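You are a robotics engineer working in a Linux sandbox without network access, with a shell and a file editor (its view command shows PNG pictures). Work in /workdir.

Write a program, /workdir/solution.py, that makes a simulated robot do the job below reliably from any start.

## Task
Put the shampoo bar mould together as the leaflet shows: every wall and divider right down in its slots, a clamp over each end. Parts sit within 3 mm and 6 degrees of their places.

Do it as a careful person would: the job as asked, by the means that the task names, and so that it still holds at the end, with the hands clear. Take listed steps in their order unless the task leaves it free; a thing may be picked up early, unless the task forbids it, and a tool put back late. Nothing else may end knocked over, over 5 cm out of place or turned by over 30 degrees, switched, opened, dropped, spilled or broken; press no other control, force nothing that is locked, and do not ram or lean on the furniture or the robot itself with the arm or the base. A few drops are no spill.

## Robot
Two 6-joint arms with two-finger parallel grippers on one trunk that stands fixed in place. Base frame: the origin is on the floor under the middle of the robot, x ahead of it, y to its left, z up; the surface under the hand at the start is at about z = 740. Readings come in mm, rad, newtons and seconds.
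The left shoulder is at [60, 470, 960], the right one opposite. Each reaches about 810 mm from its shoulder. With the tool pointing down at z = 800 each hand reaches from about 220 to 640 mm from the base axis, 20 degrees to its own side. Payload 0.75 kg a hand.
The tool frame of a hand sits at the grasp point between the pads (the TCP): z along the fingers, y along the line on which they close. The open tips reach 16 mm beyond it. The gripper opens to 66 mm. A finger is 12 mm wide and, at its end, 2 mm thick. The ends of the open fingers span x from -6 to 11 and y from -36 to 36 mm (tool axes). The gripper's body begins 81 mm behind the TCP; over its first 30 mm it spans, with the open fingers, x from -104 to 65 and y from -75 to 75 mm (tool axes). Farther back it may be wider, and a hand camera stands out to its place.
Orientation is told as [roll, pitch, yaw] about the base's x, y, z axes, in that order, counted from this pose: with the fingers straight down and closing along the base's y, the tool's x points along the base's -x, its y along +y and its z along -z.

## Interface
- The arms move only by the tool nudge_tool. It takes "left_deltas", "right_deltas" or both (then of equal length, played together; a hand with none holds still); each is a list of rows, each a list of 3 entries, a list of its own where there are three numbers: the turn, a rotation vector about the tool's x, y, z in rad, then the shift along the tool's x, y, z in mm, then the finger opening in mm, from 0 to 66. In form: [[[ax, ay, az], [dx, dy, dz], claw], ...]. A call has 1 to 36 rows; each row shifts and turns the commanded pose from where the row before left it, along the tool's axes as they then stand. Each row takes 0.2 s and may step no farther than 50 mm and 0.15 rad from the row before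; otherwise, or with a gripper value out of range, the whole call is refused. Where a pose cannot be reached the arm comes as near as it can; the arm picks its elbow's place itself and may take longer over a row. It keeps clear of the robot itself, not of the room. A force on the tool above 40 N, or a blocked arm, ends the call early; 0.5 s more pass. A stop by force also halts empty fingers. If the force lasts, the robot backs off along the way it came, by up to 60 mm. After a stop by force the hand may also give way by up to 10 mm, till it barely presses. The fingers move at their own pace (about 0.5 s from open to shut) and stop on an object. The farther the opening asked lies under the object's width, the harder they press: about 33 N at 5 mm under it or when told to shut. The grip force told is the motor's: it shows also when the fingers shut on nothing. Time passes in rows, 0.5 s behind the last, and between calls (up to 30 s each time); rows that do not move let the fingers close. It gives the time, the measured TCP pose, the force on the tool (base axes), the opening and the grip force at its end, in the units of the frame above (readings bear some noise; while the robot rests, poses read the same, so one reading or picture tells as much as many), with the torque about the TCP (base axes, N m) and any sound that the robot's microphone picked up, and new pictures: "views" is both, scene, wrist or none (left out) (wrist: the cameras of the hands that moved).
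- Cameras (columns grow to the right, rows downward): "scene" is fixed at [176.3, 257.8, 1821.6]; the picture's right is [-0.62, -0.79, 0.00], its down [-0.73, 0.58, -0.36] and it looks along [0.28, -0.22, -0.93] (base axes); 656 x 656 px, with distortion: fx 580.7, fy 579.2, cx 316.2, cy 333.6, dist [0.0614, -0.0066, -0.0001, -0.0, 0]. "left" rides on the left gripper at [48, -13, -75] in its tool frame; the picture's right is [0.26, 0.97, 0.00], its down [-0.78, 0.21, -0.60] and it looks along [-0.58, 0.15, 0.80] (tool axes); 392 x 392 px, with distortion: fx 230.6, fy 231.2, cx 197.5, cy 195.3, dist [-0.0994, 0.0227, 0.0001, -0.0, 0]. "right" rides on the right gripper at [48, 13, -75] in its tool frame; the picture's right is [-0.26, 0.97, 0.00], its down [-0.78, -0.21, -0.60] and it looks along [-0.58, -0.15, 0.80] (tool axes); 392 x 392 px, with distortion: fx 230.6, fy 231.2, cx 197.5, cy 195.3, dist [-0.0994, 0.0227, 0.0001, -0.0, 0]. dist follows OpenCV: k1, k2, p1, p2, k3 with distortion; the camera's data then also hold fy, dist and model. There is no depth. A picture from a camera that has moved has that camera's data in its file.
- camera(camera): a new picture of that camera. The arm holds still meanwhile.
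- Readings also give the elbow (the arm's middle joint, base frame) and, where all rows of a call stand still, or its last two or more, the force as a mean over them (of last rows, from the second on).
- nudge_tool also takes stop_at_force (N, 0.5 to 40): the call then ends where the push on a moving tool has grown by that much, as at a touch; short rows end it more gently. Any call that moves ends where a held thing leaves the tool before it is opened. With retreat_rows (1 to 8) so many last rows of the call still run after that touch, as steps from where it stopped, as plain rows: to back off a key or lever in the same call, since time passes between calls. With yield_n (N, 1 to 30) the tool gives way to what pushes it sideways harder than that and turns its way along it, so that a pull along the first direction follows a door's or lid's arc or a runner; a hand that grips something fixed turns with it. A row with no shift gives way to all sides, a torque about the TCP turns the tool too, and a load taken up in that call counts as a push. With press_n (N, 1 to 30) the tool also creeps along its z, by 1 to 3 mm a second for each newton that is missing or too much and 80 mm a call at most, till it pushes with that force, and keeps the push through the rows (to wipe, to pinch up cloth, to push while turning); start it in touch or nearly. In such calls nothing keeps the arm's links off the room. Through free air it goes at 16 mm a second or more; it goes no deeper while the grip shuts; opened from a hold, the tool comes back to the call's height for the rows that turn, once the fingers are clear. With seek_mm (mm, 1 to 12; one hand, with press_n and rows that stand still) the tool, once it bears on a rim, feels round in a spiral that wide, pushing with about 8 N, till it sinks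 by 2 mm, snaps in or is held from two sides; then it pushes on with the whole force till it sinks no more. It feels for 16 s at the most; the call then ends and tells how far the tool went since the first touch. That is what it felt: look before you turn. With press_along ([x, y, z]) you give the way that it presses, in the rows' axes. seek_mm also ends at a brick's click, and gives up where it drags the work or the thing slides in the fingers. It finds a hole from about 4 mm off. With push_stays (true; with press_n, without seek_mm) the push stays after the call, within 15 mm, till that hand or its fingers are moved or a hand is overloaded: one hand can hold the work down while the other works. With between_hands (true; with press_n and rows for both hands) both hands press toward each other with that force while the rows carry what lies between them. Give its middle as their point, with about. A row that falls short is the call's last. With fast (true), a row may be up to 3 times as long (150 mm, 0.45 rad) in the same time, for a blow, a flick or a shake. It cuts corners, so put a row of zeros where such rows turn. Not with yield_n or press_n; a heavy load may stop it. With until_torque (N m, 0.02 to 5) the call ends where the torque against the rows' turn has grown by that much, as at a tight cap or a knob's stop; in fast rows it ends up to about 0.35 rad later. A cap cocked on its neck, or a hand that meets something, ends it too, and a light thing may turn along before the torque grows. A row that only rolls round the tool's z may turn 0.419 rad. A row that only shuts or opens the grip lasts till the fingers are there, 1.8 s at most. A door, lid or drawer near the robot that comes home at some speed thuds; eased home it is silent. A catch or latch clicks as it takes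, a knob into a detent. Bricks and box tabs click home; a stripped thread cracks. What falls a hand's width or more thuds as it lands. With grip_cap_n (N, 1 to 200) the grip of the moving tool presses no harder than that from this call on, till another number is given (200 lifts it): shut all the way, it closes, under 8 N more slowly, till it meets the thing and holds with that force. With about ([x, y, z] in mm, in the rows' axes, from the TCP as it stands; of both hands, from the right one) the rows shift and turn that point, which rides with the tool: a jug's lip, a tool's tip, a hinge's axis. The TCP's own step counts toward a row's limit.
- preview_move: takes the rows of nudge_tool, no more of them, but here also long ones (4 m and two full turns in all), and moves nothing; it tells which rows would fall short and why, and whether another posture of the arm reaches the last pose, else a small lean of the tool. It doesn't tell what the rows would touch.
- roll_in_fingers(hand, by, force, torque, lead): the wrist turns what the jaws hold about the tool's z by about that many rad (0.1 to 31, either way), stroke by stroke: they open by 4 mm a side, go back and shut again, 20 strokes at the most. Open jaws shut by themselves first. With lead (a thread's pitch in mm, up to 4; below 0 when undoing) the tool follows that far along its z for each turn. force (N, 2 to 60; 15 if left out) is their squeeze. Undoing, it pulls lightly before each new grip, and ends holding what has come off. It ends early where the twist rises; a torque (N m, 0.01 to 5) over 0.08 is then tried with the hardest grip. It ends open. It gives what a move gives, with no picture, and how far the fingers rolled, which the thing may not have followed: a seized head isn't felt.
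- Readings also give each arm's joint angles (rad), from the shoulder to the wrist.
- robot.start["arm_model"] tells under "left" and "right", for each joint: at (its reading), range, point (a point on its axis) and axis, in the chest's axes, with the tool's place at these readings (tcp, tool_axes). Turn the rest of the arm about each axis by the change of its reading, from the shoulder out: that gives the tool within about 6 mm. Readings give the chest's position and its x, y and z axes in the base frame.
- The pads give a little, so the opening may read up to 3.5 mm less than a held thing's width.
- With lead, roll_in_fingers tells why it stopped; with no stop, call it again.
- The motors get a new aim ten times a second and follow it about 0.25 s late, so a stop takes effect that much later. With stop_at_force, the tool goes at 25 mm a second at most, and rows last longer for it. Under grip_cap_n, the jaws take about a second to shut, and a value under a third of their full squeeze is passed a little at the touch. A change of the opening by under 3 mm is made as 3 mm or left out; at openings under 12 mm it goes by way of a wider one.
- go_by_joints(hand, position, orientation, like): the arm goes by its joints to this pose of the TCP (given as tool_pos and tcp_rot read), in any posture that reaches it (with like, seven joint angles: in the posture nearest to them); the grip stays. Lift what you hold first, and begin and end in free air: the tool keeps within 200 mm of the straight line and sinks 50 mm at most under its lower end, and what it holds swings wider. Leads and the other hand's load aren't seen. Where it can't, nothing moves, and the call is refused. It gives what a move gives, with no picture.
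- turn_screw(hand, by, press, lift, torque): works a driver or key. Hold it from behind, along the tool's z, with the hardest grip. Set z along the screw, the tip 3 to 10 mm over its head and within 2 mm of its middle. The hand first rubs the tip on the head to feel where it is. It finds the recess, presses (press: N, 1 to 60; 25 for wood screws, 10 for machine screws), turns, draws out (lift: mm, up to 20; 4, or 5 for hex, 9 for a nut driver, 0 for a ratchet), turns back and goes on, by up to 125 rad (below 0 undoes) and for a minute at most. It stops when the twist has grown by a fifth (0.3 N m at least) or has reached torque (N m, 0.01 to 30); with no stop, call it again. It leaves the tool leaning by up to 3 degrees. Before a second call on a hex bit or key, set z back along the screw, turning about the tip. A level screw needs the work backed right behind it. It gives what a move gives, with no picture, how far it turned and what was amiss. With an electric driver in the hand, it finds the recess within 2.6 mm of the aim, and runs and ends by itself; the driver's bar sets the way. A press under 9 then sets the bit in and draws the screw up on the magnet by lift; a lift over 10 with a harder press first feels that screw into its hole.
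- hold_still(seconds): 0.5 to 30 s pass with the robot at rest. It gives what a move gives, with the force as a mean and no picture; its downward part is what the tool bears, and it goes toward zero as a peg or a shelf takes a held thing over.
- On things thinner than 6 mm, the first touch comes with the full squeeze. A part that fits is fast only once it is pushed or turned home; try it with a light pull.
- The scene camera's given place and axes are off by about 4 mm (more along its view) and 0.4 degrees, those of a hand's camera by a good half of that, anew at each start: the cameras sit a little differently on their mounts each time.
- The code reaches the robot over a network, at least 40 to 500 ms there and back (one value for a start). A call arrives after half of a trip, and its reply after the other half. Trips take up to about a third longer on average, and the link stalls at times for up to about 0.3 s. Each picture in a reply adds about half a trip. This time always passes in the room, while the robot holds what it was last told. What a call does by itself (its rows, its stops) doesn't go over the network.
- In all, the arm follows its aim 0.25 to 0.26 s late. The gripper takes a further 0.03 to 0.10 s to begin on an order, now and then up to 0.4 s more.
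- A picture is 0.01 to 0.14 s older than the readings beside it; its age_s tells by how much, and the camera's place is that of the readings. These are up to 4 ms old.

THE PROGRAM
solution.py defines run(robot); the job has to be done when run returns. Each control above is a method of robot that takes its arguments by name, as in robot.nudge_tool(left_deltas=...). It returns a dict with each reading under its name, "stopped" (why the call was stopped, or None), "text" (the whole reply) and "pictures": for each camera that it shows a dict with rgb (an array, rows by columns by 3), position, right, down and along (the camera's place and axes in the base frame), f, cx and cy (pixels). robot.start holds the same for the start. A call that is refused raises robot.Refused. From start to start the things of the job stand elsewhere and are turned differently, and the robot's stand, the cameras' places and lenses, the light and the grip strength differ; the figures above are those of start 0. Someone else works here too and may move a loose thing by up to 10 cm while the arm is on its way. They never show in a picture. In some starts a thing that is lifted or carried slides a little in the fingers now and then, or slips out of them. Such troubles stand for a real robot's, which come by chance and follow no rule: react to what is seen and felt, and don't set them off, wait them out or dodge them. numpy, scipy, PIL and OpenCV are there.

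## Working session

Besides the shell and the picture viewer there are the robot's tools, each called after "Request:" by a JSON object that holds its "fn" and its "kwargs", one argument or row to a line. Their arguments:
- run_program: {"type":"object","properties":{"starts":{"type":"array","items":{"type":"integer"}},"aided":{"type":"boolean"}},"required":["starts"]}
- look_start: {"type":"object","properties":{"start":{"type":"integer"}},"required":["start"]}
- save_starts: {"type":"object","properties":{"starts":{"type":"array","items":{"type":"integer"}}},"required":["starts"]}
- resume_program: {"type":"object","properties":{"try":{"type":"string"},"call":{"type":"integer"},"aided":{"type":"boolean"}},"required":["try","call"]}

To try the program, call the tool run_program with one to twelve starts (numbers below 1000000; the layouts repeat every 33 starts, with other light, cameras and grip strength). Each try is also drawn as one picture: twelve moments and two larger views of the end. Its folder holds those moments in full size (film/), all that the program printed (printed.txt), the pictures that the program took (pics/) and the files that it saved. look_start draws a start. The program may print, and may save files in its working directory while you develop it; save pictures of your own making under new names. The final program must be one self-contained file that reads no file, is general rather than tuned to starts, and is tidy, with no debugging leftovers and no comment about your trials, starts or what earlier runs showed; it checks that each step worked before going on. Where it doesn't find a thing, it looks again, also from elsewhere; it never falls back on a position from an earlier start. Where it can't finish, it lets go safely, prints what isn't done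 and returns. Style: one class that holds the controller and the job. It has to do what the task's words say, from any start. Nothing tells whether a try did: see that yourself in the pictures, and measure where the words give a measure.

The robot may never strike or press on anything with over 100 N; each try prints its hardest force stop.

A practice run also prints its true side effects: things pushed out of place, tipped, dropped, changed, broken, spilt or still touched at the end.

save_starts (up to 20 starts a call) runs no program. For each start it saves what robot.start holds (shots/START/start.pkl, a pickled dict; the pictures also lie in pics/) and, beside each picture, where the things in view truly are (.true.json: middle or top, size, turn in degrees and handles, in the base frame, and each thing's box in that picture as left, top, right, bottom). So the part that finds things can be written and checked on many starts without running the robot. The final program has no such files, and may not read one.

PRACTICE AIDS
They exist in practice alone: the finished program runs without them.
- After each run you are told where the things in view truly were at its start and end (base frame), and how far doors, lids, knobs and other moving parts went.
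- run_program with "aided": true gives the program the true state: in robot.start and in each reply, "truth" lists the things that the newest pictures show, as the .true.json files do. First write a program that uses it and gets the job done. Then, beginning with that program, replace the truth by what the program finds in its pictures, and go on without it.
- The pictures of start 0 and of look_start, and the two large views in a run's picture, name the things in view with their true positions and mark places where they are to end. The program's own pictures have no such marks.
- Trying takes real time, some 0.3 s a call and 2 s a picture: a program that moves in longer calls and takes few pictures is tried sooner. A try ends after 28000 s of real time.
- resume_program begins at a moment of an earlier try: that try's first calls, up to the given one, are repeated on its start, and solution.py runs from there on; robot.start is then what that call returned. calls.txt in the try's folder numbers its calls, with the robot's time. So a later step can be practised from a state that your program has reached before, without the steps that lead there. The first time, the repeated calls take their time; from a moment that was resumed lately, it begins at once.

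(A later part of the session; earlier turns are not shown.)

```bash
cd /workdir && cat src/c_parts* src/e_motion*
```

```text
# ---------------------------------------------------------------- the things

TABLE_Z = 740.0
# Other things stand on the bench beside the boards, beyond this x and this y to either side, up to this z.
CLUTTER_X, CLUTTER_Y, CLUTTER_Z = 400.0, 440.0, 830.0
TABLE, BROWN, TAN, WHITE, BOARD, STEEL, BLACK, ROBOT = range(8)
# Each material's lightness, red against blue, and green against both, as logarithms.
COLOURS = np.array([[0, .03, .04], [-.6, .75, -.04], [-.05, .75, .1], [.15, .03, 0], [-.9, -.08, 0], [0, 0, 0],
                    [-1.5, 0, 0], [-1.5, 0, 0]])
OPPONENT = np.array([[.33, .34, .33], [1, 0, -1], [-.5, 1, -.5]])


def inside(boxes, points):
    return ((points[..., None, :] > boxes[:, 0]) & (points[..., None, :] < boxes[:, 1])).all(-1).any(-1)


def shape(boxes, materials, step=1.5):
    """A union of boxes (x0, x1, y0, y1, z0, z1), with points along its outer edges."""
    boxes, materials = np.array(boxes, float).reshape(-1, 3, 2).transpose(0, 2, 1), np.broadcast_to(materials, len(boxes))
    points, along, lines, eye = [np.zeros((0, 3))], [np.zeros((0, 3))], [], np.eye(3)
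    for (lo, hi), a in itertools.product(boxes[materials != ROBOT], range(3)):
        b, c = (a + 1) % 3, (a + 2) % 3
        count = max(1, round((hi[a] - lo[a]) / step))
        for u, v in itertools.product((lo[b], hi[b]), (lo[c], hi[c])):
            X = np.outer(lo[a] + (np.arange(count) + .5) / count * (hi[a] - lo[a]) + 1e-3, eye[a]) + u * eye[b] + v * eye[c]
            filled = sum(inside(boxes, X + .1 * (s * eye[b] + t * eye[c])).astype(int) for s in (-1, 1) for t in (-1, 1))
            points.append(X[filled % 2 == 1])
            along.append(np.tile(eye[a], (len(points[-1]), 1)))
            lines += [(a, u, v)] * len(points[-1])
    return NS(boxes=boxes, materials=materials, points=np.vstack(points), along=np.vstack(along),
              line=np.unique(np.reshape(lines, (-1, 3)), axis=0, return_inverse=True)[1].ravel(), step=step)


def lands(length, slots, y, z):
    """The boxes between slots (middle, width) across a plate, which are wider at their upper mouth."""
    boxes = []
    for flare, heights in ((0, (z[0], z[1] - 2.5)), (1.8, (z[1] - 2.5, z[1]))):
        xs = [-length / 2] + [middle + s * (width + flare) / 2 for middle, width in slots for s in (-1, 1)] + [length / 2]
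        boxes += [(a, b, *y, *heights) for a, b in zip(xs[::2], xs[1::2])]
    return boxes


def part_kind(name, size, boxes, materials, depth, leads, offsets, grip=19):
    """A kind of part: how deep it goes in, how far each end leads as it enters, and where it may be gripped."""
    foot = np.array([0, 0, -size[2] / 2])
    return NS(name=name, length=size[0], thick=size[1], height=size[2], shape=shape(boxes, materials), depth=depth,
              leads=leads, offsets=offsets, grip=grip, foot=foot, corners=foot + np.outer((-.5, .5), (size[0], 0, 0)))


DIVIDERS_AT, ENDS_AT, SIDES_AT = (-60, -20, 20, 60), 105, 56
THIN_SLOTS = [(x, 4.7) for x in DIVIDERS_AT]
# A part's x runs along it and its z is up; the slots of a wall face its +y.
SIDE_WALL = part_kind('side wall', (240, 12, 62), [(-120, 120, -6, 1, -31, 31)]
                      + lands(240, [(-ENDS_AT, 10.7)] + THIN_SLOTS + [(ENDS_AT, 10.7)], (1, 6), (-31, 31)),
                      TAN, depth=12, leads=(-2.0, 1.2), offsets=(0, 40, -40))
END_WALL = part_kind('end wall', (108, 10, 50), [(-54, 54, -5, 0, -25, 25)] + lands(108, [(0, 4.7)], (0, 5), (-25, 25)),
                     TAN, depth=50, leads=(-1.2, 1.2), offsets=(0, 14, 26, -14, -26))
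LONG_DIVIDER = part_kind('long divider', (209, 4, 50), [(-104.5, 104.5, -2, 2, -25, -1)] + lands(209, THIN_SLOTS, (-2, 2), (-1, 25)),
                         WHITE, depth=50, leads=(-1.8, 1.5), offsets=(0, 40, -40))
SHORT_DIVIDER = part_kind('short divider', (109, 4, 62), [(-54.5, 54.5, -2, 2, -5.5, 31), (-54.5, -2.35, -2, 2, -31, -5.5),
                                         (2.35, 54.5, -2, 2, -31, -5.5)],
                          WHITE, depth=50, leads=(-1.5, 1.5), offsets=(16, 26, -16, -26))
CLAMP = part_kind('clamp', (134, 14, 46),
                  [(-66.2, 66.2, -7, 7, 3.9, 6.7), (-66.2, -63.2, -7, 7, -22.8, 3.9), (63.2, 66.2, -7, 7, -22.8, 3.9)]
                  + [(-x, x, -y, y, 6.7, 23) for x, y in ((6.9, 1.4), (5.8, 3.9), (3.9, 5.8), (1.4, 6.9))],
                  [STEEL] * 3 + [BLACK] * 4, depth=27, leads=(1.5, -1.2), offsets=(0,), grip=14.5)
KNOB = np.array([0, 0, 15.5])

BASE = shape([(-135, 135, -78, 78, 0, 12), (-135, 135, -48.8, 48.8, 12, 24)]
             + [(-135, 135, y, y + 14.8, 12, 24) for y in (-78, 63.2)]
             + [(x, x + 14, y, y + 14.4, 12, 24) for x in (-135, 121) for y in (-63.2, 48.8)], BROWN)
RIM_AT, RIM_WIDTH, BLOCK_AT, BLOCK_WIDTH = 70.2, 15.6, -100, 22
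PARTS_BOARD = shape([(-142.5, 142.5, -132.5, 132.5, 0, 9), (-48, 48, -111, -89, 9, 38)], BOARD)
# The holders of a board, which are as black as a clamp's knob; its y runs away from the robot.
HOLDER_FIELD = shape([(-125, 125, -48, 113, 9, 22)], BOARD).points
HOLDERS = {'left': [(SIDE_WALL, 0, -35), (SIDE_WALL, 0, 30), (LONG_DIVIDER, 0, 100)],
           'right': [(END_WALL, x, 100) for x in (-72, 72)] + [(SHORT_DIVIDER, x, y) for y in (-35, 30) for x in (-72, 72)]}
# The leaflet's steps: the hand, the kind of part, and the poses on the base of which it is to take one.
STEPS = ([('left', SIDE_WALL, [flat(0, s * SIDES_AT, 43, np.pi * (s > 0))]) for s in (1, -1)]
         + [('right', END_WALL, [flat(s * ENDS_AT, 0, 49, s * np.pi / 2)]) for s in (1, -1)]
         + [('left', LONG_DIVIDER, [flat(0, 0, 49, yaw) for yaw in (0, np.pi)])]
         + [('right', SHORT_DIVIDER, [flat(x, 0, 55, s * np.pi / 2) for s in (1, -1)]) for x in DIVIDERS_AT[::-1]]
         + [(hand, CLAMP, [flat(-SIDE[hand] * ENDS_AT, 0, 70, s * np.pi / 2) for s in (1, -1)]) for hand in HANDS[::-1]])
# A part enters tilted, with one corner this much lower than the other, since the slots have no lead-in along it.
STAGGER = 7.0
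# Shifts along and across a part for further tries at its slots, and for freeing it where it catches in them.
DITHERS = ((0, 0), (0, 0), (1, 0), (-1, 0), (0, 1), (0, -1))
WIGGLES = ((2.5, 0), (-2.5, 0), (0, 2.5), (0, -2.5), (4.5, 0), (-4.5, 0))
# While its second corner still rests on top, it is pushed further along and that corner is swept across the slot.
SWEEPS = ((1, (0,)), (1.6, (2.5, -2.5, 0)), (2.3, (-4, 4, 0)))
WORK_YAW, TRIES = -0.9, 5
# How far a part may have to tilt in its holder for an arm to reach it: with ease, as a rule, and at the most.
EASY_TILT, FAIR_TILT, MOST_TILT = 0.1, 0.165, 0.27


def gripper(opening):
    """Roughly what a hand hides."""
    fingers = [(-7, 9, *sorted((s * opening / 2, s * (opening / 2 + thick))), z - 27, z)
               for s in (-1, 1) for thick, z in ((10, 16), (25, -11), (36, -38))]
    return shape(fingers + [(-104, 65, -45, 45, -220, -78), (-30, 30, -70, 70, -110, -65)], ROBOT)


def body(shape_, local, parent=None, **more):
    """Something with a pose on its parent; doubt tells how sure that is, and home is its pose in a holder or in its slots."""
    return NS(**{'shape': shape_, 'local': local, 'parent': parent, 'found': True, 'doubt': 0.7, 'home': None, **more})


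def world(b):
    return b.local if b.parent is None else world(b.parent) @ b.local


def attach(b, parent):
    b.local, b.parent = world(b) if parent is None else inv(world(parent)) @ world(b), parent


def root(b):
    return b if b.parent is None else root(b.parent)


def rides_on(b, carrier):
    return b is not None and (b is carrier or rides_on(b.parent, carrier))


def loose(shape_, **more):
    """A body that stands free on the bench and has yet to be found."""
    return body(shape_, np.eye(4), found=False, doubt=5.0, **more)


def level_freedom(b, shift, turn, sway=0.0):
    """The twists of a body that slides about on the bench, and that may also rise and tilt by a share of that."""
    back = world(b)[:3, :3].T
    return block_diag(shift * back * [1, 1, sway], turn * back * [sway, sway, 1])


def footed_freedom(kind, spreads):
    """The twists of a part that leans about its lower edge."""
    S = np.diag(np.array(spreads, float))
    S[1, 3] = -S[3, 3] * kind.height / 2
    return S


def lies_flat(T):
    return abs(T[2, 1]) > 0.7


def upright(part):
    """A part's pose without the sideways lean that its holder allows."""
    T = world(part)
    return T @ turned(part.kind.foot, (-np.arctan2(T[2, 1], T[2, 2]), 0, 0))


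def require(condition, complaint):
    if not condition:
        raise RuntimeError(complaint)

# ---------------------------------------------------------------- the controller and the job

class MouldBuilder:
    """Steers both arms and puts the mould together."""

    def __init__(self, robot):
        self.robot = robot
        self.reading = robot.start
        self.arms = {hand: self.new_arm(hand) for hand in HANDS}
        self.base = loose(BASE, name='base', hand=None)
        self.boards = {hand: loose(PARTS_BOARD, name='parts board', hand=hand, drawn=np.zeros(3)) for hand in HANDS}
        self.parts = [loose(CLAMP.shape, name=CLAMP.name, hand=hand, kind=CLAMP) for hand in HANDS]
        for hand in HANDS:
            for kind, x, y in HOLDERS[hand]:
                home = flat(x, y, 9 + kind.height / 2)
                self.parts.append(body(kind.shape, home, self.boards[hand], name=kind.name, hand=hand, kind=kind, home=home))

    def new_arm(self, hand):
        read = self.read_pose(hand)
        tool = body(gripper(66), read)
        camera = body(None, inv(read) @ camera_pose(self.reading['pictures'][hand]), tool)
        return NS(tool=tool, camera=camera, held=None, plan=None, claw=66.0, command=read, command_known=False,
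                  lag=np.r_[np.zeros(6), JOINT_PLAY], lag_doubt=np.diag(np.r_[np.full(6, 8e-3), 0.2 * JOINT_PLAY] ** 2),
                  shift=np.zeros(3), turn=np.eye(3), sightings=[])

    # ------------------------------------------------------------ moving

    def read_pose(self, hand):
        R = Rotation.from_euler('xyz', self.reading[hand + '_tcp_rot']).as_matrix() @ FINGERS_DOWN
        return frame(self.reading[hand + '_tool_pos'], R)

    def pose(self, hand):
        """Where the tool truly is: its reading, put right by what the pictures have shown."""
        arm, T = self.arms[hand], self.read_pose(hand)
        return frame(T[:3, 3] + arm.shift, arm.turn @ T[:3, :3])

    def joints(self, hand, T):
        """The joint readings at which the tool is truly at T."""
        arm = self.arms[hand]
        return inverse(hand, frame(T[:3, 3] - arm.shift, arm.turn.T @ T[:3, :3]))

    def send(self, hand, commands):
        """Plays commanded poses, and tells whether all of them were played."""
        arm, rows = self.arms[hand], []
        for T in commands:
            start, d = arm.command, untwist(inv(arm.command) @ T)
            count = int(max(np.linalg.norm(d[:3]) / 45, np.linalg.norm(d[3:]) / 0.14)) + 1
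            for k in range(1, count + 1):
                goal = start @ twist(d * k / count)
                step = untwist(inv(arm.command) @ goal)
                rows.append([step[3:].tolist(), step[:3].tolist(), float(arm.claw)])
                arm.command = goal
        done = True
        while rows and done:
            self.reading, rows = self.robot.nudge_tool(**{hand + '_deltas': rows[:36]}), rows[36:]
            done = not self.reading['stopped'] and 'out of reach' not in self.reading['text']
        if not done:
            arm.command, arm.command_known = self.read_pose(hand), False
        arm.tool.local = self.pose(hand)
        return done

    def follow(self, hand, path, free=True):
        """Leads the joints through a path of readings. Each is commanded ahead by its sag and by its play."""
        arm = self.arms[hand]
        start = reached = inverse(hand, self.read_pose(hand))
        aim, way, run, commands = inverse(hand, arm.command), np.zeros(6), np.zeros(6), []
        for q in path:
            moves = (np.abs(q - reached) > 7e-4) | ((q - reached) * way > 0)
            run = np.where(moves & ((q - reached) * way <= 0), 0, run) + moves * np.abs(q - reached)
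            way = np.where(moves, np.sign(q - reached), way)
            sag = arm.lag[:6] + usual_sag(q)
            taut = np.where(moves, reached + sag + 0.8 * way * arm.lag[6:], aim)
            if ((taut - aim) * way).max() > 8e-3 and np.abs(q - reached).max() < 0.04:
                commands.append(np.where((taut - aim) * way > 0, taut, aim))
            reached, aim = np.where(moves, q, reached), np.where(moves, q + sag + way * arm.lag[6:], aim)
            commands.append(aim)
        done = self.send(hand, [forward(hand, np.clip(c, *COMMAND_RANGE)) for c in commands])
        if done and free:
            self.learn_lag(hand, start, way * (run > 3e-3))
        return done

    def learn_lag(self, hand, start, way):
        """One Kalman step on the sag and the play of the joints that have just slid in free air."""
        arm, q = self.arms[hand], inverse(hand, self.read_pose(hand))
        lag, moved = inverse(hand, arm.command) - q - usual_sag(q), way != 0
        arm.lag_doubt += np.diag(np.repeat([1, 0.01], 6)) * (3e-4 + 0.006 * np.linalg.norm(q - start)) ** 2
        scatter = np.linalg.pinv(joint_rates(hand, q) / np.repeat([0.35, 2.3e-3], 3)[:, None])
        noise = (scatter @ scatter.T + 7e-4 ** 2 * np.eye(6))[np.ix_(moved, moved)]
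        H = np.hstack([np.eye(6), np.diag(way)])[moved]
        gain = arm.lag_doubt @ H.T @ np.linalg.inv(H @ arm.lag_doubt @ H.T + noise)
        arm.lag += gain @ np.clip(lag[moved] - H @ arm.lag, -0.025, 0.025)
        arm.lag_doubt -= gain @ H @ arm.lag_doubt
        arm.lag[6:] = np.clip(arm.lag[6:], 0.4 * JOINT_PLAY, 2 * JOINT_PLAY)

    def line(self, hand, start, goals, step):
        """The joints along straight lines through true poses, about step mm apart."""
        path = []
        for goal in goals:
            d = untwist(inv(start) @ goal)
            count = int(max(np.linalg.norm(d[:3]), 200 * np.linalg.norm(d[3:])) / step) + 1
            path += [self.joints(hand, self.within_reach(hand, blend(start, goal, k / count))) for k in range(1, count + 1)]
            start = goal
        return path

    def glide(self, hand, *goals, step=8.0, free=True):
        return self.follow(hand, self.line(hand, self.pose(hand), goals, step), free)

    def slide(self, hand, *shifts, step=3.0):
        """Shifts the command without turning it, which the arm follows best."""
        commands = [self.arms[hand].command]
        for shift in shifts:
            count = int(np.linalg.norm(shift) / step) + 1
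            commands += [shifted(commands[-1], np.asarray(shift) * k / count) for k in range(1, count + 1)]
        return self.send(hand, commands[1:])

    def settle(self, hand, goal, heading=(0, 0, -1), points=((0, 0, 0),), within=0.6, tries=4):
        """Brings the given points of the tool over their goals, with the play taken up for a move along heading."""
        q = self.joints(hand, goal)
        run_up = 6e-3 * np.sign(self.joints(hand, shifted(goal, heading)) - q)
        for k in range(tries):
            self.follow(hand, self.line(hand, self.pose(hand), [goal], 8)[:-1] + [q - run_up, q - run_up / 2, q])
            miss = apply(self.pose(hand), points) - apply(goal, points)
            if np.linalg.norm(miss * [1, 1, 0.4], axis=1).max() < within * (1 + 0.2 * k):
                break

    def within_reach(self, hand, T):
        """The pose drawn toward the shoulder as far as the arm needs."""
        toward = (shoulder(hand) - wrist_of(T)) * [1, 1, 0]
        for _ in range(150):
            q = self.joints(hand, T)
            if q[1] < JOINT_RANGE[1, 1] and q[2] > JOINT_RANGE[0, 2]:
                break
            T = shifted(T, toward / np.linalg.norm(toward))
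        return T

    def travel(self, hand, goal):
        """Goes up, across above everything, and down to a pose."""
        arm = self.arms[hand]
        if arm.sightings:
            T, shift, turn = min(reversed(arm.sightings), key=lambda s: pose_distance(s[0], goal))
            swing = rot((0, 0, bearing(hand, goal) - bearing(hand, T)))
            arm.shift, arm.turn = swing @ shift, swing @ turn @ swing.T
        start = self.pose(hand)
        up, over = [self.within_reach(hand, shifted(T, (0, 0, max(0, TRAVEL_Z - T[2, 3])))) for T in (start, goal)]
        turn = wrap(np.arctan2(*over[1::-1, 1]) - np.arctan2(*up[1::-1, 1]))
        ways = [self.swing(hand, up, over, angle) for angle in (turn, turn - 2 * np.pi * np.sign(turn))]
        ways = [way for way in ways if min(map(joint_room, way)) > -0.02 and np.abs(np.diff(way, axis=0)).max() < 0.5]
        ends = self.joints(hand, up), self.joints(hand, over)
        across = ways[0] if ways else list(np.linspace(*ends, int(np.abs(ends[1] - ends[0]).max() / 0.08) + 2))
        done = self.follow(hand, self.line(hand, start, [up], 20) + across)
        if done and not arm.command_known:
            self.go_by_joints(hand, across[-1])
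        require(done and self.glide(hand, goal, step=15), f'the {hand} arm was stopped on its way')

    def swing(self, hand, start, goal, angle):
        """The joints for a straight move of the wrist while the hand turns by an angle about the vertical."""
        rest = rotvec(start[:3, :3].T @ rot((0, 0, -angle)) @ goal[:3, :3])
        span = max(np.linalg.norm(wrist_of(goal) - wrist_of(start)) / 28, abs(angle) / 0.11, np.linalg.norm(rest) / 0.08)
        path = []
        for share in (1 - np.cos(np.linspace(0, np.pi, int(1.3 * span) + 2))) / 2:
            R = rot((0, 0, share * angle)) @ start[:3, :3] @ rot(share * rest)
            wrist = wrist_of(start) * (1 - share) + wrist_of(goal) * share
            path.append(self.joints(hand, frame(wrist + HAND * R[:, 2], R)))
        return path

    def go_by_joints(self, hand, q):
        """Moves by an absolute command, after which the commanded pose is known."""
        arm, T = self.arms[hand], forward(hand, q)
        angles = Rotation.from_matrix(T[:3, :3] @ FINGERS_DOWN).as_euler('xyz')
        try:
            self.reading = self.robot.go_by_joints(hand=hand, position=T[:3, 3].tolist(), orientation=angles.tolist(),
                                                   like=np.insert(q, 2, 0).tolist())
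        except self.robot.Refused:
            return
        arm.command_known = not self.reading['stopped']
        arm.command = T if arm.command_known else self.read_pose(hand)
        arm.tool.local = self.pose(hand)

    def set_claw(self, hand, opening):
        arm = self.arms[hand]
        arm.claw = opening
        self.send(hand, [arm.command] * 2)
        return self.reading[hand + '_width']

    def lift(self, hand, height, step=8.0):
        return self.glide(hand, shifted(self.pose(hand), (0, 0, height)), step=step, free=False)

    def park(self, hand):
        """Takes a hand out of the way of the other one and of the scene camera."""
        arm = self.arms[hand]
        x, y, z = (130, 170, 970) if arm.held is None else (270, 300, 960)
        goal = flat(x, y * SIDE[hand], z) @ flat(0, 0, 0, -SIDE[hand] * (1.3 if arm.held is None else 0.7)) @ frame(r=FINGERS_DOWN)
        if pose_distance(goal, self.pose(hand)) > 40:
            self.travel(hand, goal)
```

```bash
cd /workdir && cat src/f_find.py src/z_dev.py
```

```text
    # ------------------------------------------------------------ looking

    def picture(self, name):
        """A new view from a camera, with the robot masked out."""
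        self.reading = {**self.reading, **self.robot.camera(camera=name)}
        picture = self.reading['pictures'][name]
        if name in HANDS:
            arm, opening = self.arms[name], self.reading[name + '_width']
            arm.tool.local, arm.tool.shape = self.pose(name), gripper(opening)
            return make_view(picture, arm.camera, name, opening)
        view = make_view(picture, body(None, camera_pose(picture)))
        for *middle, radius in np.vstack([arm_balls(hand, self.pose(hand)) for hand in HANDS]):
            cv2.circle(view.mask, pixels(view, middle).round().astype(int).tolist(), int(radius / pixel_size(view, middle)), 1, -1)
        return view

    def bodies(self):
        """The things whose places are known."""
        return [b for b in (self.base, *self.boards.values(), *self.parts) if root(b).found]

    def tools(self):
        return [arm.tool for arm in self.arms.values()]

    def group(self, thing):
        return [thing] + [p for p in self.parts if p.parent is thing]

    def clarity(self, thing):
        """The share of a thing's edges that the last fit has found."""
        group = self.group(thing)
        return sum(b.hits for b in group) / (sum(b.seen for b in group) + 5)

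    def freedom(self, b):
        """The twists by which a body may be off its supposed pose."""
        if b.parent is None:
            return level_freedom(b, b.doubt, 0.012 * b.doubt, 0.5 * (b.shape is CLAMP.shape))
        if b.parent is self.base:
            sunk = b.doubt * (b.home is None)
            return footed_freedom(b.kind, (0.6, 0.3 + 0.2 * sunk, sunk, 0.015, 0.008 * sunk, 0.003))
        if b.parent.shape is PARTS_BOARD:
            return footed_freedom(b.kind, (1.5, 0.7, 0, 0.3 / b.kind.thick, 0, 0.006))
        return np.diag([2 * b.doubt, 1.0, 2 * b.doubt, 0.008, 0.025 * b.doubt, 0.008])

    def tool_doubt(self, hand):
        """How far a tool may be off its supposed pose, by how near to it earlier pictures were taken."""
        arm = self.arms[hand]
        ways = [pose_distance(T, arm.tool.local) for T, _, _ in arm.sightings] or [1e3]
        return min(7, 0.8 + 0.02 * min(ways) + min(2.5, 0.03 * ways[-1]))

    def look(self, hands, *things):
        """Fits these hands and all that is near the things to new pictures; tells how clearly the things were seen, if at all."""
        views, middle = [self.picture(hand) for hand in hands], world(things[0])[:3, 3]
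        near = [b for b in self.bodies() if any(np.linalg.norm(world(c)[:3, 3] - middle) < 260 for c in self.group(b))]
        for part in near:
            if part.home is not None and part is not things[0]:
                part.local = blend(part.home, part.local, 0.5)
        movers = [self.arms[hand].tool for hand in hands] + near
        doubts = [self.tool_doubt(hand) for hand in hands]
        freedoms = [np.diag(np.repeat([doubt, 0.005 * doubt if self.arms[hand].sightings else 0.06], 3))
                    for hand, doubt in zip(hands, doubts)] + [self.freedom(b) for b in near]
        doubt, before = max(doubts + [1.5 * thing.doubt for thing in things]), [b.local for b in movers]
        clarity, poses = 0.0, before
        for stretch, alone in itertools.product((1, 3), (False, True)):
            free = [(b, S * stretch ** any(rides_on(t, b) for t in (*things, *self.tools()))) for b, S in zip(movers, freedoms)]
            if alone:
                refit(views, near + self.tools(), things[0], self.freedom(things[0]))
                reaches = (4, 3)
            else:
                for b, T in zip(movers, before):
                    b.local = T
                reaches = (40, 16, 6, 3) if doubt * stretch > 3 else (20, 8, 4, 3) if doubt > 2 else (8, 4, 3)
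            fit(views, near + self.tools(), free, reaches)
            if min(map(self.clarity, things)) > clarity + 0.04:
                clarity, poses = min(map(self.clarity, things)), [b.local for b in movers]
            if clarity > 0.75:
                break
        seen = clarity > (0.68 if things[0].parent is None and things[0].shape is CLAMP.shape else 0.55)
        for b, T in zip(movers, poses if seen else before):
            b.local = T
        if not seen:
            return 0.0
        for thing in things:
            thing.doubt = root(thing).doubt = 0.7
        for hand in hands:
            arm, read = self.arms[hand], self.read_pose(hand)
            arm.shift, arm.turn = arm.tool.local[:3, 3] - read[:3, 3], arm.tool.local[:3, :3] @ read[:3, :3].T
            arm.sightings.append((arm.tool.local, arm.shift, arm.turn))
        return clarity

    def confirm(self, hand, thing):
        """Looks at a thing, which has to be sought anew if it is not where it should be."""
        if not self.look([hand], thing):
            root(thing).found = False
            raise RuntimeError(f'the {thing.name} is not where it was')

    def view_pose(self, hand, target, distance):
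        """A pose from which a hand looks down on the target, past its fingertips."""
        T = flat(0, 0, 0, bearing(hand, frame(target))) @ hold((0, 0, 0), 0.05)
        T = shifted(T, target - apply(T @ self.arms[hand].camera.local, distance * np.array([0, -0.35, 0.94])))
        return self.within_reach(hand, shifted(T, (0, 0, max(0, TRAVEL_Z - 20 - T[2, 3]))))

    def watch_pose(self, hand, target, others):
        """A pose from which this hand sees the target past its fingertips, clear of the other hand's poses."""
        camera, options = self.arms[hand].camera.local, []
        theirs = np.vstack([apply(T, HAND_BALLS[:, :3]) for T in others])
        radii = HAND_BALLS[:, 3:] + np.tile(HAND_BALLS[:, 3], len(others))
        for lean, distance in itertools.product((0.3, 0.45, 0.6, 0.75, 0.9), range(190, 380, 10)):
            T = flat(0, 0, 0, bearing(hand, frame(target))) @ hold((0, 0, 0), lean)
            T = shifted(T, target - apply(T @ camera, distance * np.array([0.05 * SIDE[hand], -0.38, 0.92])))
            room = (np.linalg.norm(apply(T, HAND_BALLS[:, :3])[:, None] - theirs, axis=2) - radii).min()
            faults = max(0, 25 - room) + max(0, 862 - T[2, 3]) + 200 * max(0, 0.08 - joint_room(self.joints(hand, T)))
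            options.append((distance + 20 * faults + 80 * lean, T))
        return min(options, key=lambda o: o[0])[1]

    # ------------------------------------------------------------ finding

    def rested(self, thing, T):
        """A pose brought down onto the table; that of a clamp may also come to rest on a board or its block."""
        if thing.shape is not CLAMP.shape:
            return flat(T[0, 3], T[1, 3], TABLE_Z, yaw_of(T))
        lying, s = lies_flat(T), np.linspace(-65, 65, 27)
        T = flat(T[0, 3], T[1, 3], 0, yaw_of(T)) @ frame(r=(np.sign(T[2, 1]) * np.pi / 2 * lying, 0, 0))
        sky = T[:3, 3] + (0, 0, 1e5)
        rays = apply(T, np.outer(s, (1, 0, 0))) - sky
        ground = np.maximum(sky[2] + cast(sky, rays, [b for b in self.boards.values() if b.found])[0] * rays[:, 2], TABLE_Z)
        pitches = np.linspace(-0.25, 0.25, 51)
        heights = (ground + (7 if lying else np.where(np.abs(s) > 62, 23, -4)) + np.outer(pitches, s)).max(1)
        k = np.argmin(heights + np.abs(pitches))
        return frame((T[0, 3], T[1, 3], heights[k]), rot(pitches[k] * np.cross((0, 0, 1), T[:3, 0])) @ T[:3, :3])

    def zone(self, thing):
        """The part of the bench (x0, x1, y0, y1) on which a thing's middle is sought."""
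        if thing is self.base:
            return 260, 720, -220, 260
        return (400 if thing.shape is PARTS_BOARD else 240), 720, *sorted(SIDE[thing.hand] * np.array([60, 580]))

    def clamp_odds(self, view, clamp, knobs):
        """How likely a clamp's knob is at each of these places, by its looks and by the way to the clamp's block."""
        board = self.boards[clamp.hand]
        way = np.linalg.norm((knobs - apply(world(board), (0, BLOCK_AT, 0)))[:, :2], axis=1) * board.found
        return knob_likeness(view, knobs) * np.interp(way, (130, 260), (1, 0.4))

    def guesses(self, view, thing):
        """Rough poses in which a view may show the base, a board or a clamp."""
        group, guesses = self.group(thing), []
        if thing.shape is not CLAMP.shape:
            yaws = WORK_YAW + np.arange(-1.57, 1.57, 0.09) if thing is self.base else np.arange(-2.2, -0.93, 0.07)
            places = raster(self.zone(thing), 9, TABLE_Z)
            places = places[in_sight(unmasked(view), places)]
            if len(places):
                scores, poses = search(view, group, [flat(0, 0, 0, yaw) for yaw in yaws], places, 9)
                guesses = [shifted(poses[k], places[k]) for k in distinct(scores, places, 25, 4)]
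            return guesses
        for roll, z, turn in ((0, 45, np.pi), (np.pi / 2, 10, 2 * np.pi)):
            poses = [flat(0, 0, 0, yaw) @ frame(r=(roll, 0, 0)) @ frame(-KNOB) for yaw in np.arange(0, turn, 0.07)]
            if view.camera.parent is None:
                places = raster(self.zone(thing), 3, TABLE_Z + z)
                odds = self.clamp_odds(view, thing, places)
            else:
                places = raster(self.zone(thing), 5, TABLE_Z + z)
                places = places[in_sight(view, places) & (pixel_size(view, places) < 1.4)]
                odds = search(view, group, poses, places, 5)[0] if len(places) else np.zeros(1)
            for spot in distinct(odds, places, 10, 8):
                close = places[spot] + raster((-4, 5, -4, 5), 2, 0)
                scores, best = search(view, group, poses, close, 4)
                guesses.append(shifted(best[scores.argmax()], close[scores.argmax()]))
        return guesses

    def candidates(self, view, thing):
        """The poses in which a view may show a loose thing, with their merits, the best first."""
        group, clamp, before, found = self.group(thing), thing.shape is CLAMP.shape, thing.local, []
        view = NS(**{**vars(view), 'mask': view.mask.copy()})
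        for b in self.bodies() if clamp else ():
            points = apply(world(b), HOLDER_FIELD if b.shape is PARTS_BOARD else b.shape.points)
            points = points[in_sight(unmasked(view), points)]
            if len(points):
                cv2.fillPoly(view.mask, [cv2.convexHull(pixels(view, points).round().astype(np.int32))], 1)
        for T in self.guesses(view, thing):
            eye, rest = world(view.camera)[:3, 3], self.rested(thing, T)
            thing.local = shifted(rest, (rest[2, 3] - T[2, 3]) * (T[:3, 3] - eye) / (T[2, 3] - eye[2]) * [1, 1, 0])
            spread = (3, 0.04) if clamp else (8, 0.06)
            fit([view], group, [(thing, level_freedom(thing, *spread, 0.6))], (round(spread[0] * 2 / pixel_size(view, T[:3, 3])), 4, 3))
            merit = sum(b.hits for b in group) / (sum(b.seen for b in group) + 20)
            if clamp and view.camera.parent is None:
                merit *= self.clamp_odds(view, thing, apply(thing.local, [KNOB]))[0] ** 0.25
            found.append((merit, self.rested(thing, thing.local)))
        thing.local = before
        return sorted(found, key=lambda f: -f[0])

    def seek(self, thing, scene):
        """Finds a loose thing: in the scene's picture if that shows it well, else from close by, likely places first."""
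        clamp, found, visited = thing.shape is CLAMP.shape, self.candidates(scene, thing), []
        hand = next(hand for hand in (thing.hand or 'left', *HANDS) if self.arms[hand].held is None)
        board = self.boards[thing.hand or hand]
        middle = apply(world(board), (0, -140, 0)) if clamp and board.found else raster(self.zone(thing), 20, TABLE_Z).mean(0)
        targets = [T[:3, 3] for _, T in found[:3]] + sorted(middle + raster((-100, 101, -100, 101), 100, 0),
                                                            key=lambda place: np.linalg.norm(place - middle))
        if clamp:
            found = []
        while not found or found[0][0] < 0.73:
            targets = [place for place in targets if all(np.linalg.norm(place - seen) > 45 for seen in visited)]
            require(targets, f'the {thing.name} is not to be found')
            visited.append(targets[0])
            self.arms[hand].claw = 66.0
            self.travel(hand, self.view_pose(hand, targets[0], 220 if clamp else 330))
            if board.found:
                self.look([hand], board)
            found = self.candidates(self.picture(hand), thing)
        thing.local, thing.found, thing.doubt = found[0][1], True, 5.0

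    def survey(self):
        """Finds what is needed and has no known place."""
        lost = [b for b in (self.base, *self.boards.values(), *self.parts) if b.parent is None and not b.found]
        lost = [b for b in lost if b.shape is not PARTS_BOARD or len(self.group(b)) > 1 or b.drawn.any()]
        if lost:
            for hand in HANDS:
                self.park(hand)
            scene = self.picture('scene')
            for thing in lost:
                self.seek(thing, scene)


# ======== dev only
import time, pickle, traceback, builtins
LOG = [None]
def print(*a, **k): builtins.print(*a, file=LOG[0], flush=True, **k)
np.set_printoptions(precision=1, suppress=True, linewidth=200)
def F(v, n=1): return '[' + ' '.join('%.*f' % (n, x) for x in np.ravel(v)) + ']'
NAMES = {id(SIDE_WALL): 'side', id(END_WALL): 'end', id(LONG_DIVIDER): 'long', id(SHORT_DIVIDER): 'short', id(CLAMP): 'clamp'}
def name_of(b):
    return NAMES[id(b.kind)] if hasattr(b, 'kind') else 'base' if b.shape is BASE else 'board' if b.shape is PARTS_BOARD else 'tool'
def draw(view, bodies, text='', sc=1.5):
    im = cv2.resize(view.picture['rgb'][..., ::-1], None, fx=sc, fy=sc, interpolation=cv2.INTER_CUBIC)
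    e = visible_edges(view, bodies)
    if len(e.X) > 2:
        o, s = match_edges(view, e, 3)
        for u, h in zip((e.uv + .5) * sc - .5, ((np.abs(o) < 1.3) & (s > .15)).any(1)):
            im[int(round(u[1])), int(round(u[0]))] = (0, 255, 0) if h else (0, 0, 255)
    cv2.putText(im, text, (4, 14), 0, 0.45, (0, 255, 255), 1)
    return im

TRUE_NAMES = dict(side='mould side', end='mould end', long='long divider', short='short divider', clamp='mould clamp')
import io
def shared():
    d = dict(BASE=BASE, PARTS_BOARD=PARTS_BOARD)
    for n in ('SIDE_WALL', 'END_WALL', 'LONG_DIVIDER', 'SHORT_DIVIDER', 'CLAMP'):
        d[n] = globals()[n]; d[n + '.shape'] = globals()[n].shape
    return d
def dumps(x):
    ids = {id(v): n for n, v in shared().items()}
    f = io.BytesIO(); p = pickle.Pickler(f); p.persistent_id = lambda o: ids.get(id(o))
    p.dump(x); return f.getvalue()
def loads(b):
    p = pickle.Unpickler(io.BytesIO(b)); p.persistent_load = lambda n: shared()[n]
    return p.load()

class Dev(MouldBuilder):
    shot = 0
    taken = {}
    truths = []
    def send(self, hand, commands):
        ok = super().send(hand, commands)
        if not ok: print('  !! stop', hand, F(self.pose(hand)[:3, 3], 0), 't', self.reading['time_s'], str(self.reading['stopped']).split('(the read')[0][-50:], [l[-75:] for l in self.reading['text'].split('\n') if 'reach' in l])
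        if 'thud' in self.reading['text']: print('  !! thud', self.reading['time_s'])
        return ok
    def picture(self, name):
        view = super().picture(name)
        self.taken[name] = view.picture
        self.truths = self.truths + list(self.reading.get('truth') or [])
        return view
    def true_miss(self, focus):
        """estimated minus true place of the focus, relative to what it is measured against, in the focus's axes"""
        def find(b, names):
            c = [t for t in self.truths if t['name'] == names]
            return min(c, key=lambda t: np.linalg.norm(np.array(t['centre']) - world(b)[:3, 3]), default=None)
        if not hasattr(focus, 'kind'):
            t = find(focus, 'mould base' if focus is self.base else 'parts board')
            return '' if t is None else 'abs ' + F(world(focus)[:2, 3] - t['centre'][:2]) + ' yaw %.0f true %.0f' % (np.degrees(yaw_of(world(focus))), t['yaw'])
        t = find(focus, TRUE_NAMES[name_of(focus)])
        if t is None: return ''
        d = world(focus)[:3, 3] - t['centre']
        if any(focus.parent is x for x in self.tools()) or focus.parent is self.base:
            tb = find(self.base, 'mould base')
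            if tb is not None:
                return 'rel ' + F(world(focus)[:3, :3].T @ (d - (world(self.base)[:3, 3] + (0, 0, 12) - tb['centre'])))
        return 'abs ' + F(d) + ' dyaw %.0f tilt %.0f' % (np.degrees(wrap(yaw_of(world(focus)) - np.radians(t['yaw']), np.pi)), t.get('tilt', 0))
    def snapshot(self, *args):
        self.shot += 1
        return dumps(({n: v for n, v in self.__dict__.items() if n not in ('robot', 'taken', 'reading', 'truths')}, *args))
    def save(self, state, taken):
        if type(self.robot).__name__ != 'Fake':
            pickle.dump((state, {n: v for n, v in self.reading.items() if n != 'pictures'}, {n: {**p, 'rgb': cv2.imencode('.png', p['rgb'])[1]} for n, p in taken.items()}, self.truths), open('look_%03d.pkl' % self.shot, 'wb'))
    def look(self, hands, *things):
        t = time.process_time()
        before = {h: self.pose(h) for h in hands}
        state = self.snapshot(hands, things)
        self.taken, self.truths, self.views = {}, [], []
        for b in self.bodies(): b.seen = b.hits = 0
        result = super().look(hands, *things)
        self.save(state, self.taken)
        print('    L%d%s %s %.2f %s' % (self.shot, '' if result else ' FAIL', name_of(things[0]), result, self.true_miss(things[0])), '#',
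              ' '.join('%s%s %d/%d' % ('*' * (b is things[0]), name_of(b), b.hits, b.seen) for b in self.bodies() if b.seen), '%.1fs' % (time.process_time() - t),
              *['%s jump %s %s q %s' % (h, F((self.pose(h) - before[h])[:3, 3]), F(np.degrees(rotvec(self.pose(h)[:3, :3] @ before[h][:3, :3].T))), F(inverse(h, self.read_pose(h)), 2)) for h in hands])
        return result
    def candidates(self, view, thing):
        name = [n for n, p in self.taken.items() if p is view.picture] or ['scene']
        self.save(self.snapshot(name, [thing]), {name[0]: view.picture})
        found = super().candidates(view, thing)
        before = thing.local
        if found: thing.local = found[0][1]
        print('    C%d %s %s %s %s' % (self.shot, name[0], name_of(thing), F([f[0] for f in found[:1] + [g for g in found if pose_distance(g[1], found[0][1]) > 25][:1]], 2), self.true_miss(thing)), 'lying' * int(lies_flat(thing.local)))
        thing.local = before
        return found
    def note(self, tag, hand, part, plan):
        d = self.misses(part, plan.seat)[::-int(plan.near_end)] * [plan.near_end, 1, 1]
        print('  %-8s near %s far %s F %s' % (tag, F(d[0]), F(d[1]), F(self.reading[hand + '_contact_force'], 0)), '# slip', F(untwist(plan.grip @ part.local) * [1, 1, 1, 57, 57, 57]))
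    def enter(self, hand, part, plan, dither):
        n = self.shot
        ok = super().enter(hand, part, plan, dither)
        self.note('%s%d %s' % ('in' if ok else '!! NOT IN', self.shot - n - 1, name_of(part)), hand, part, plan)
        return ok
    def lower(self, hand, part, plan):
        t = self.reading['time_s']
        super().lower(hand, part, plan)
        self.note('down %.0fs' % (self.reading['time_s'] - t), hand, part, plan)
    def sits_well(self, part, seat):
        ok = super().sits_well(part, seat)
        print('  sits' if ok else '  !! sits not', F(self.misses(part, seat)))
        return ok
    def pick(self, hand, part, seats):
        print('== pick', hand, name_of(part), F(world(part)[:3, 3], 0), 't', self.reading['time_s'])
        super().pick(hand, part, seats)
        plan = self.arms[hand].plan
        print('  plan cost %.2f tilt %.0f lean %.0f tips %s w %.1f # q %s' % (plan.cost, np.degrees(plan.tilt), np.degrees(np.arcsin(plan.grip[2, 0])), F(apply(plan.grip, (0, 0, 16)), 0), self.reading[hand + '_width'], F(self.joints(hand, world(self.base) @ plan.seat @ plan.grip), 2)))
    def pull(self, hand, thing, grip, width, route):
        print('== pull', hand, name_of(thing), F(world(thing)[:2, 3]), '%.0f' % np.degrees(yaw_of(world(thing))), '->', F(route[-1][:2, 3]), '%.0f' % np.degrees(yaw_of(route[-1])), 'room', F([self.room_round(thing, T) for T in route], 0))
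        super().pull(hand, thing, grip, width, route)
        print('   now', F(world(thing)[:2, 3]), '%.0f' % np.degrees(yaw_of(world(thing))))
    def stand_up(self, hand, clamp):
        print('== stand up', hand)
        super().stand_up(hand, clamp)
    def persist(self, step, *a):
        def logged(*a):
            try:
                return step(*a)
            except Exception as e:
                print('  !! SETBACK', str(e), 't', self.reading['time_s'], 'L', self.shot, *['%s w %.1f z %.0f' % (h[0], self.reading[h + '_width'], self.pose(h)[2, 3]) for h in HANDS])
                if not isinstance(e, RuntimeError): print(traceback.format_exc())
                raise
        return super().persist(logged, *a)

def run(robot):
    LOG[0] = open('log.txt', 'w')
    m = Dev(robot)
    m.build()
    print('== end t', m.reading['time_s'], 'fitted', sum(map(m.fitted, m.parts)))
```

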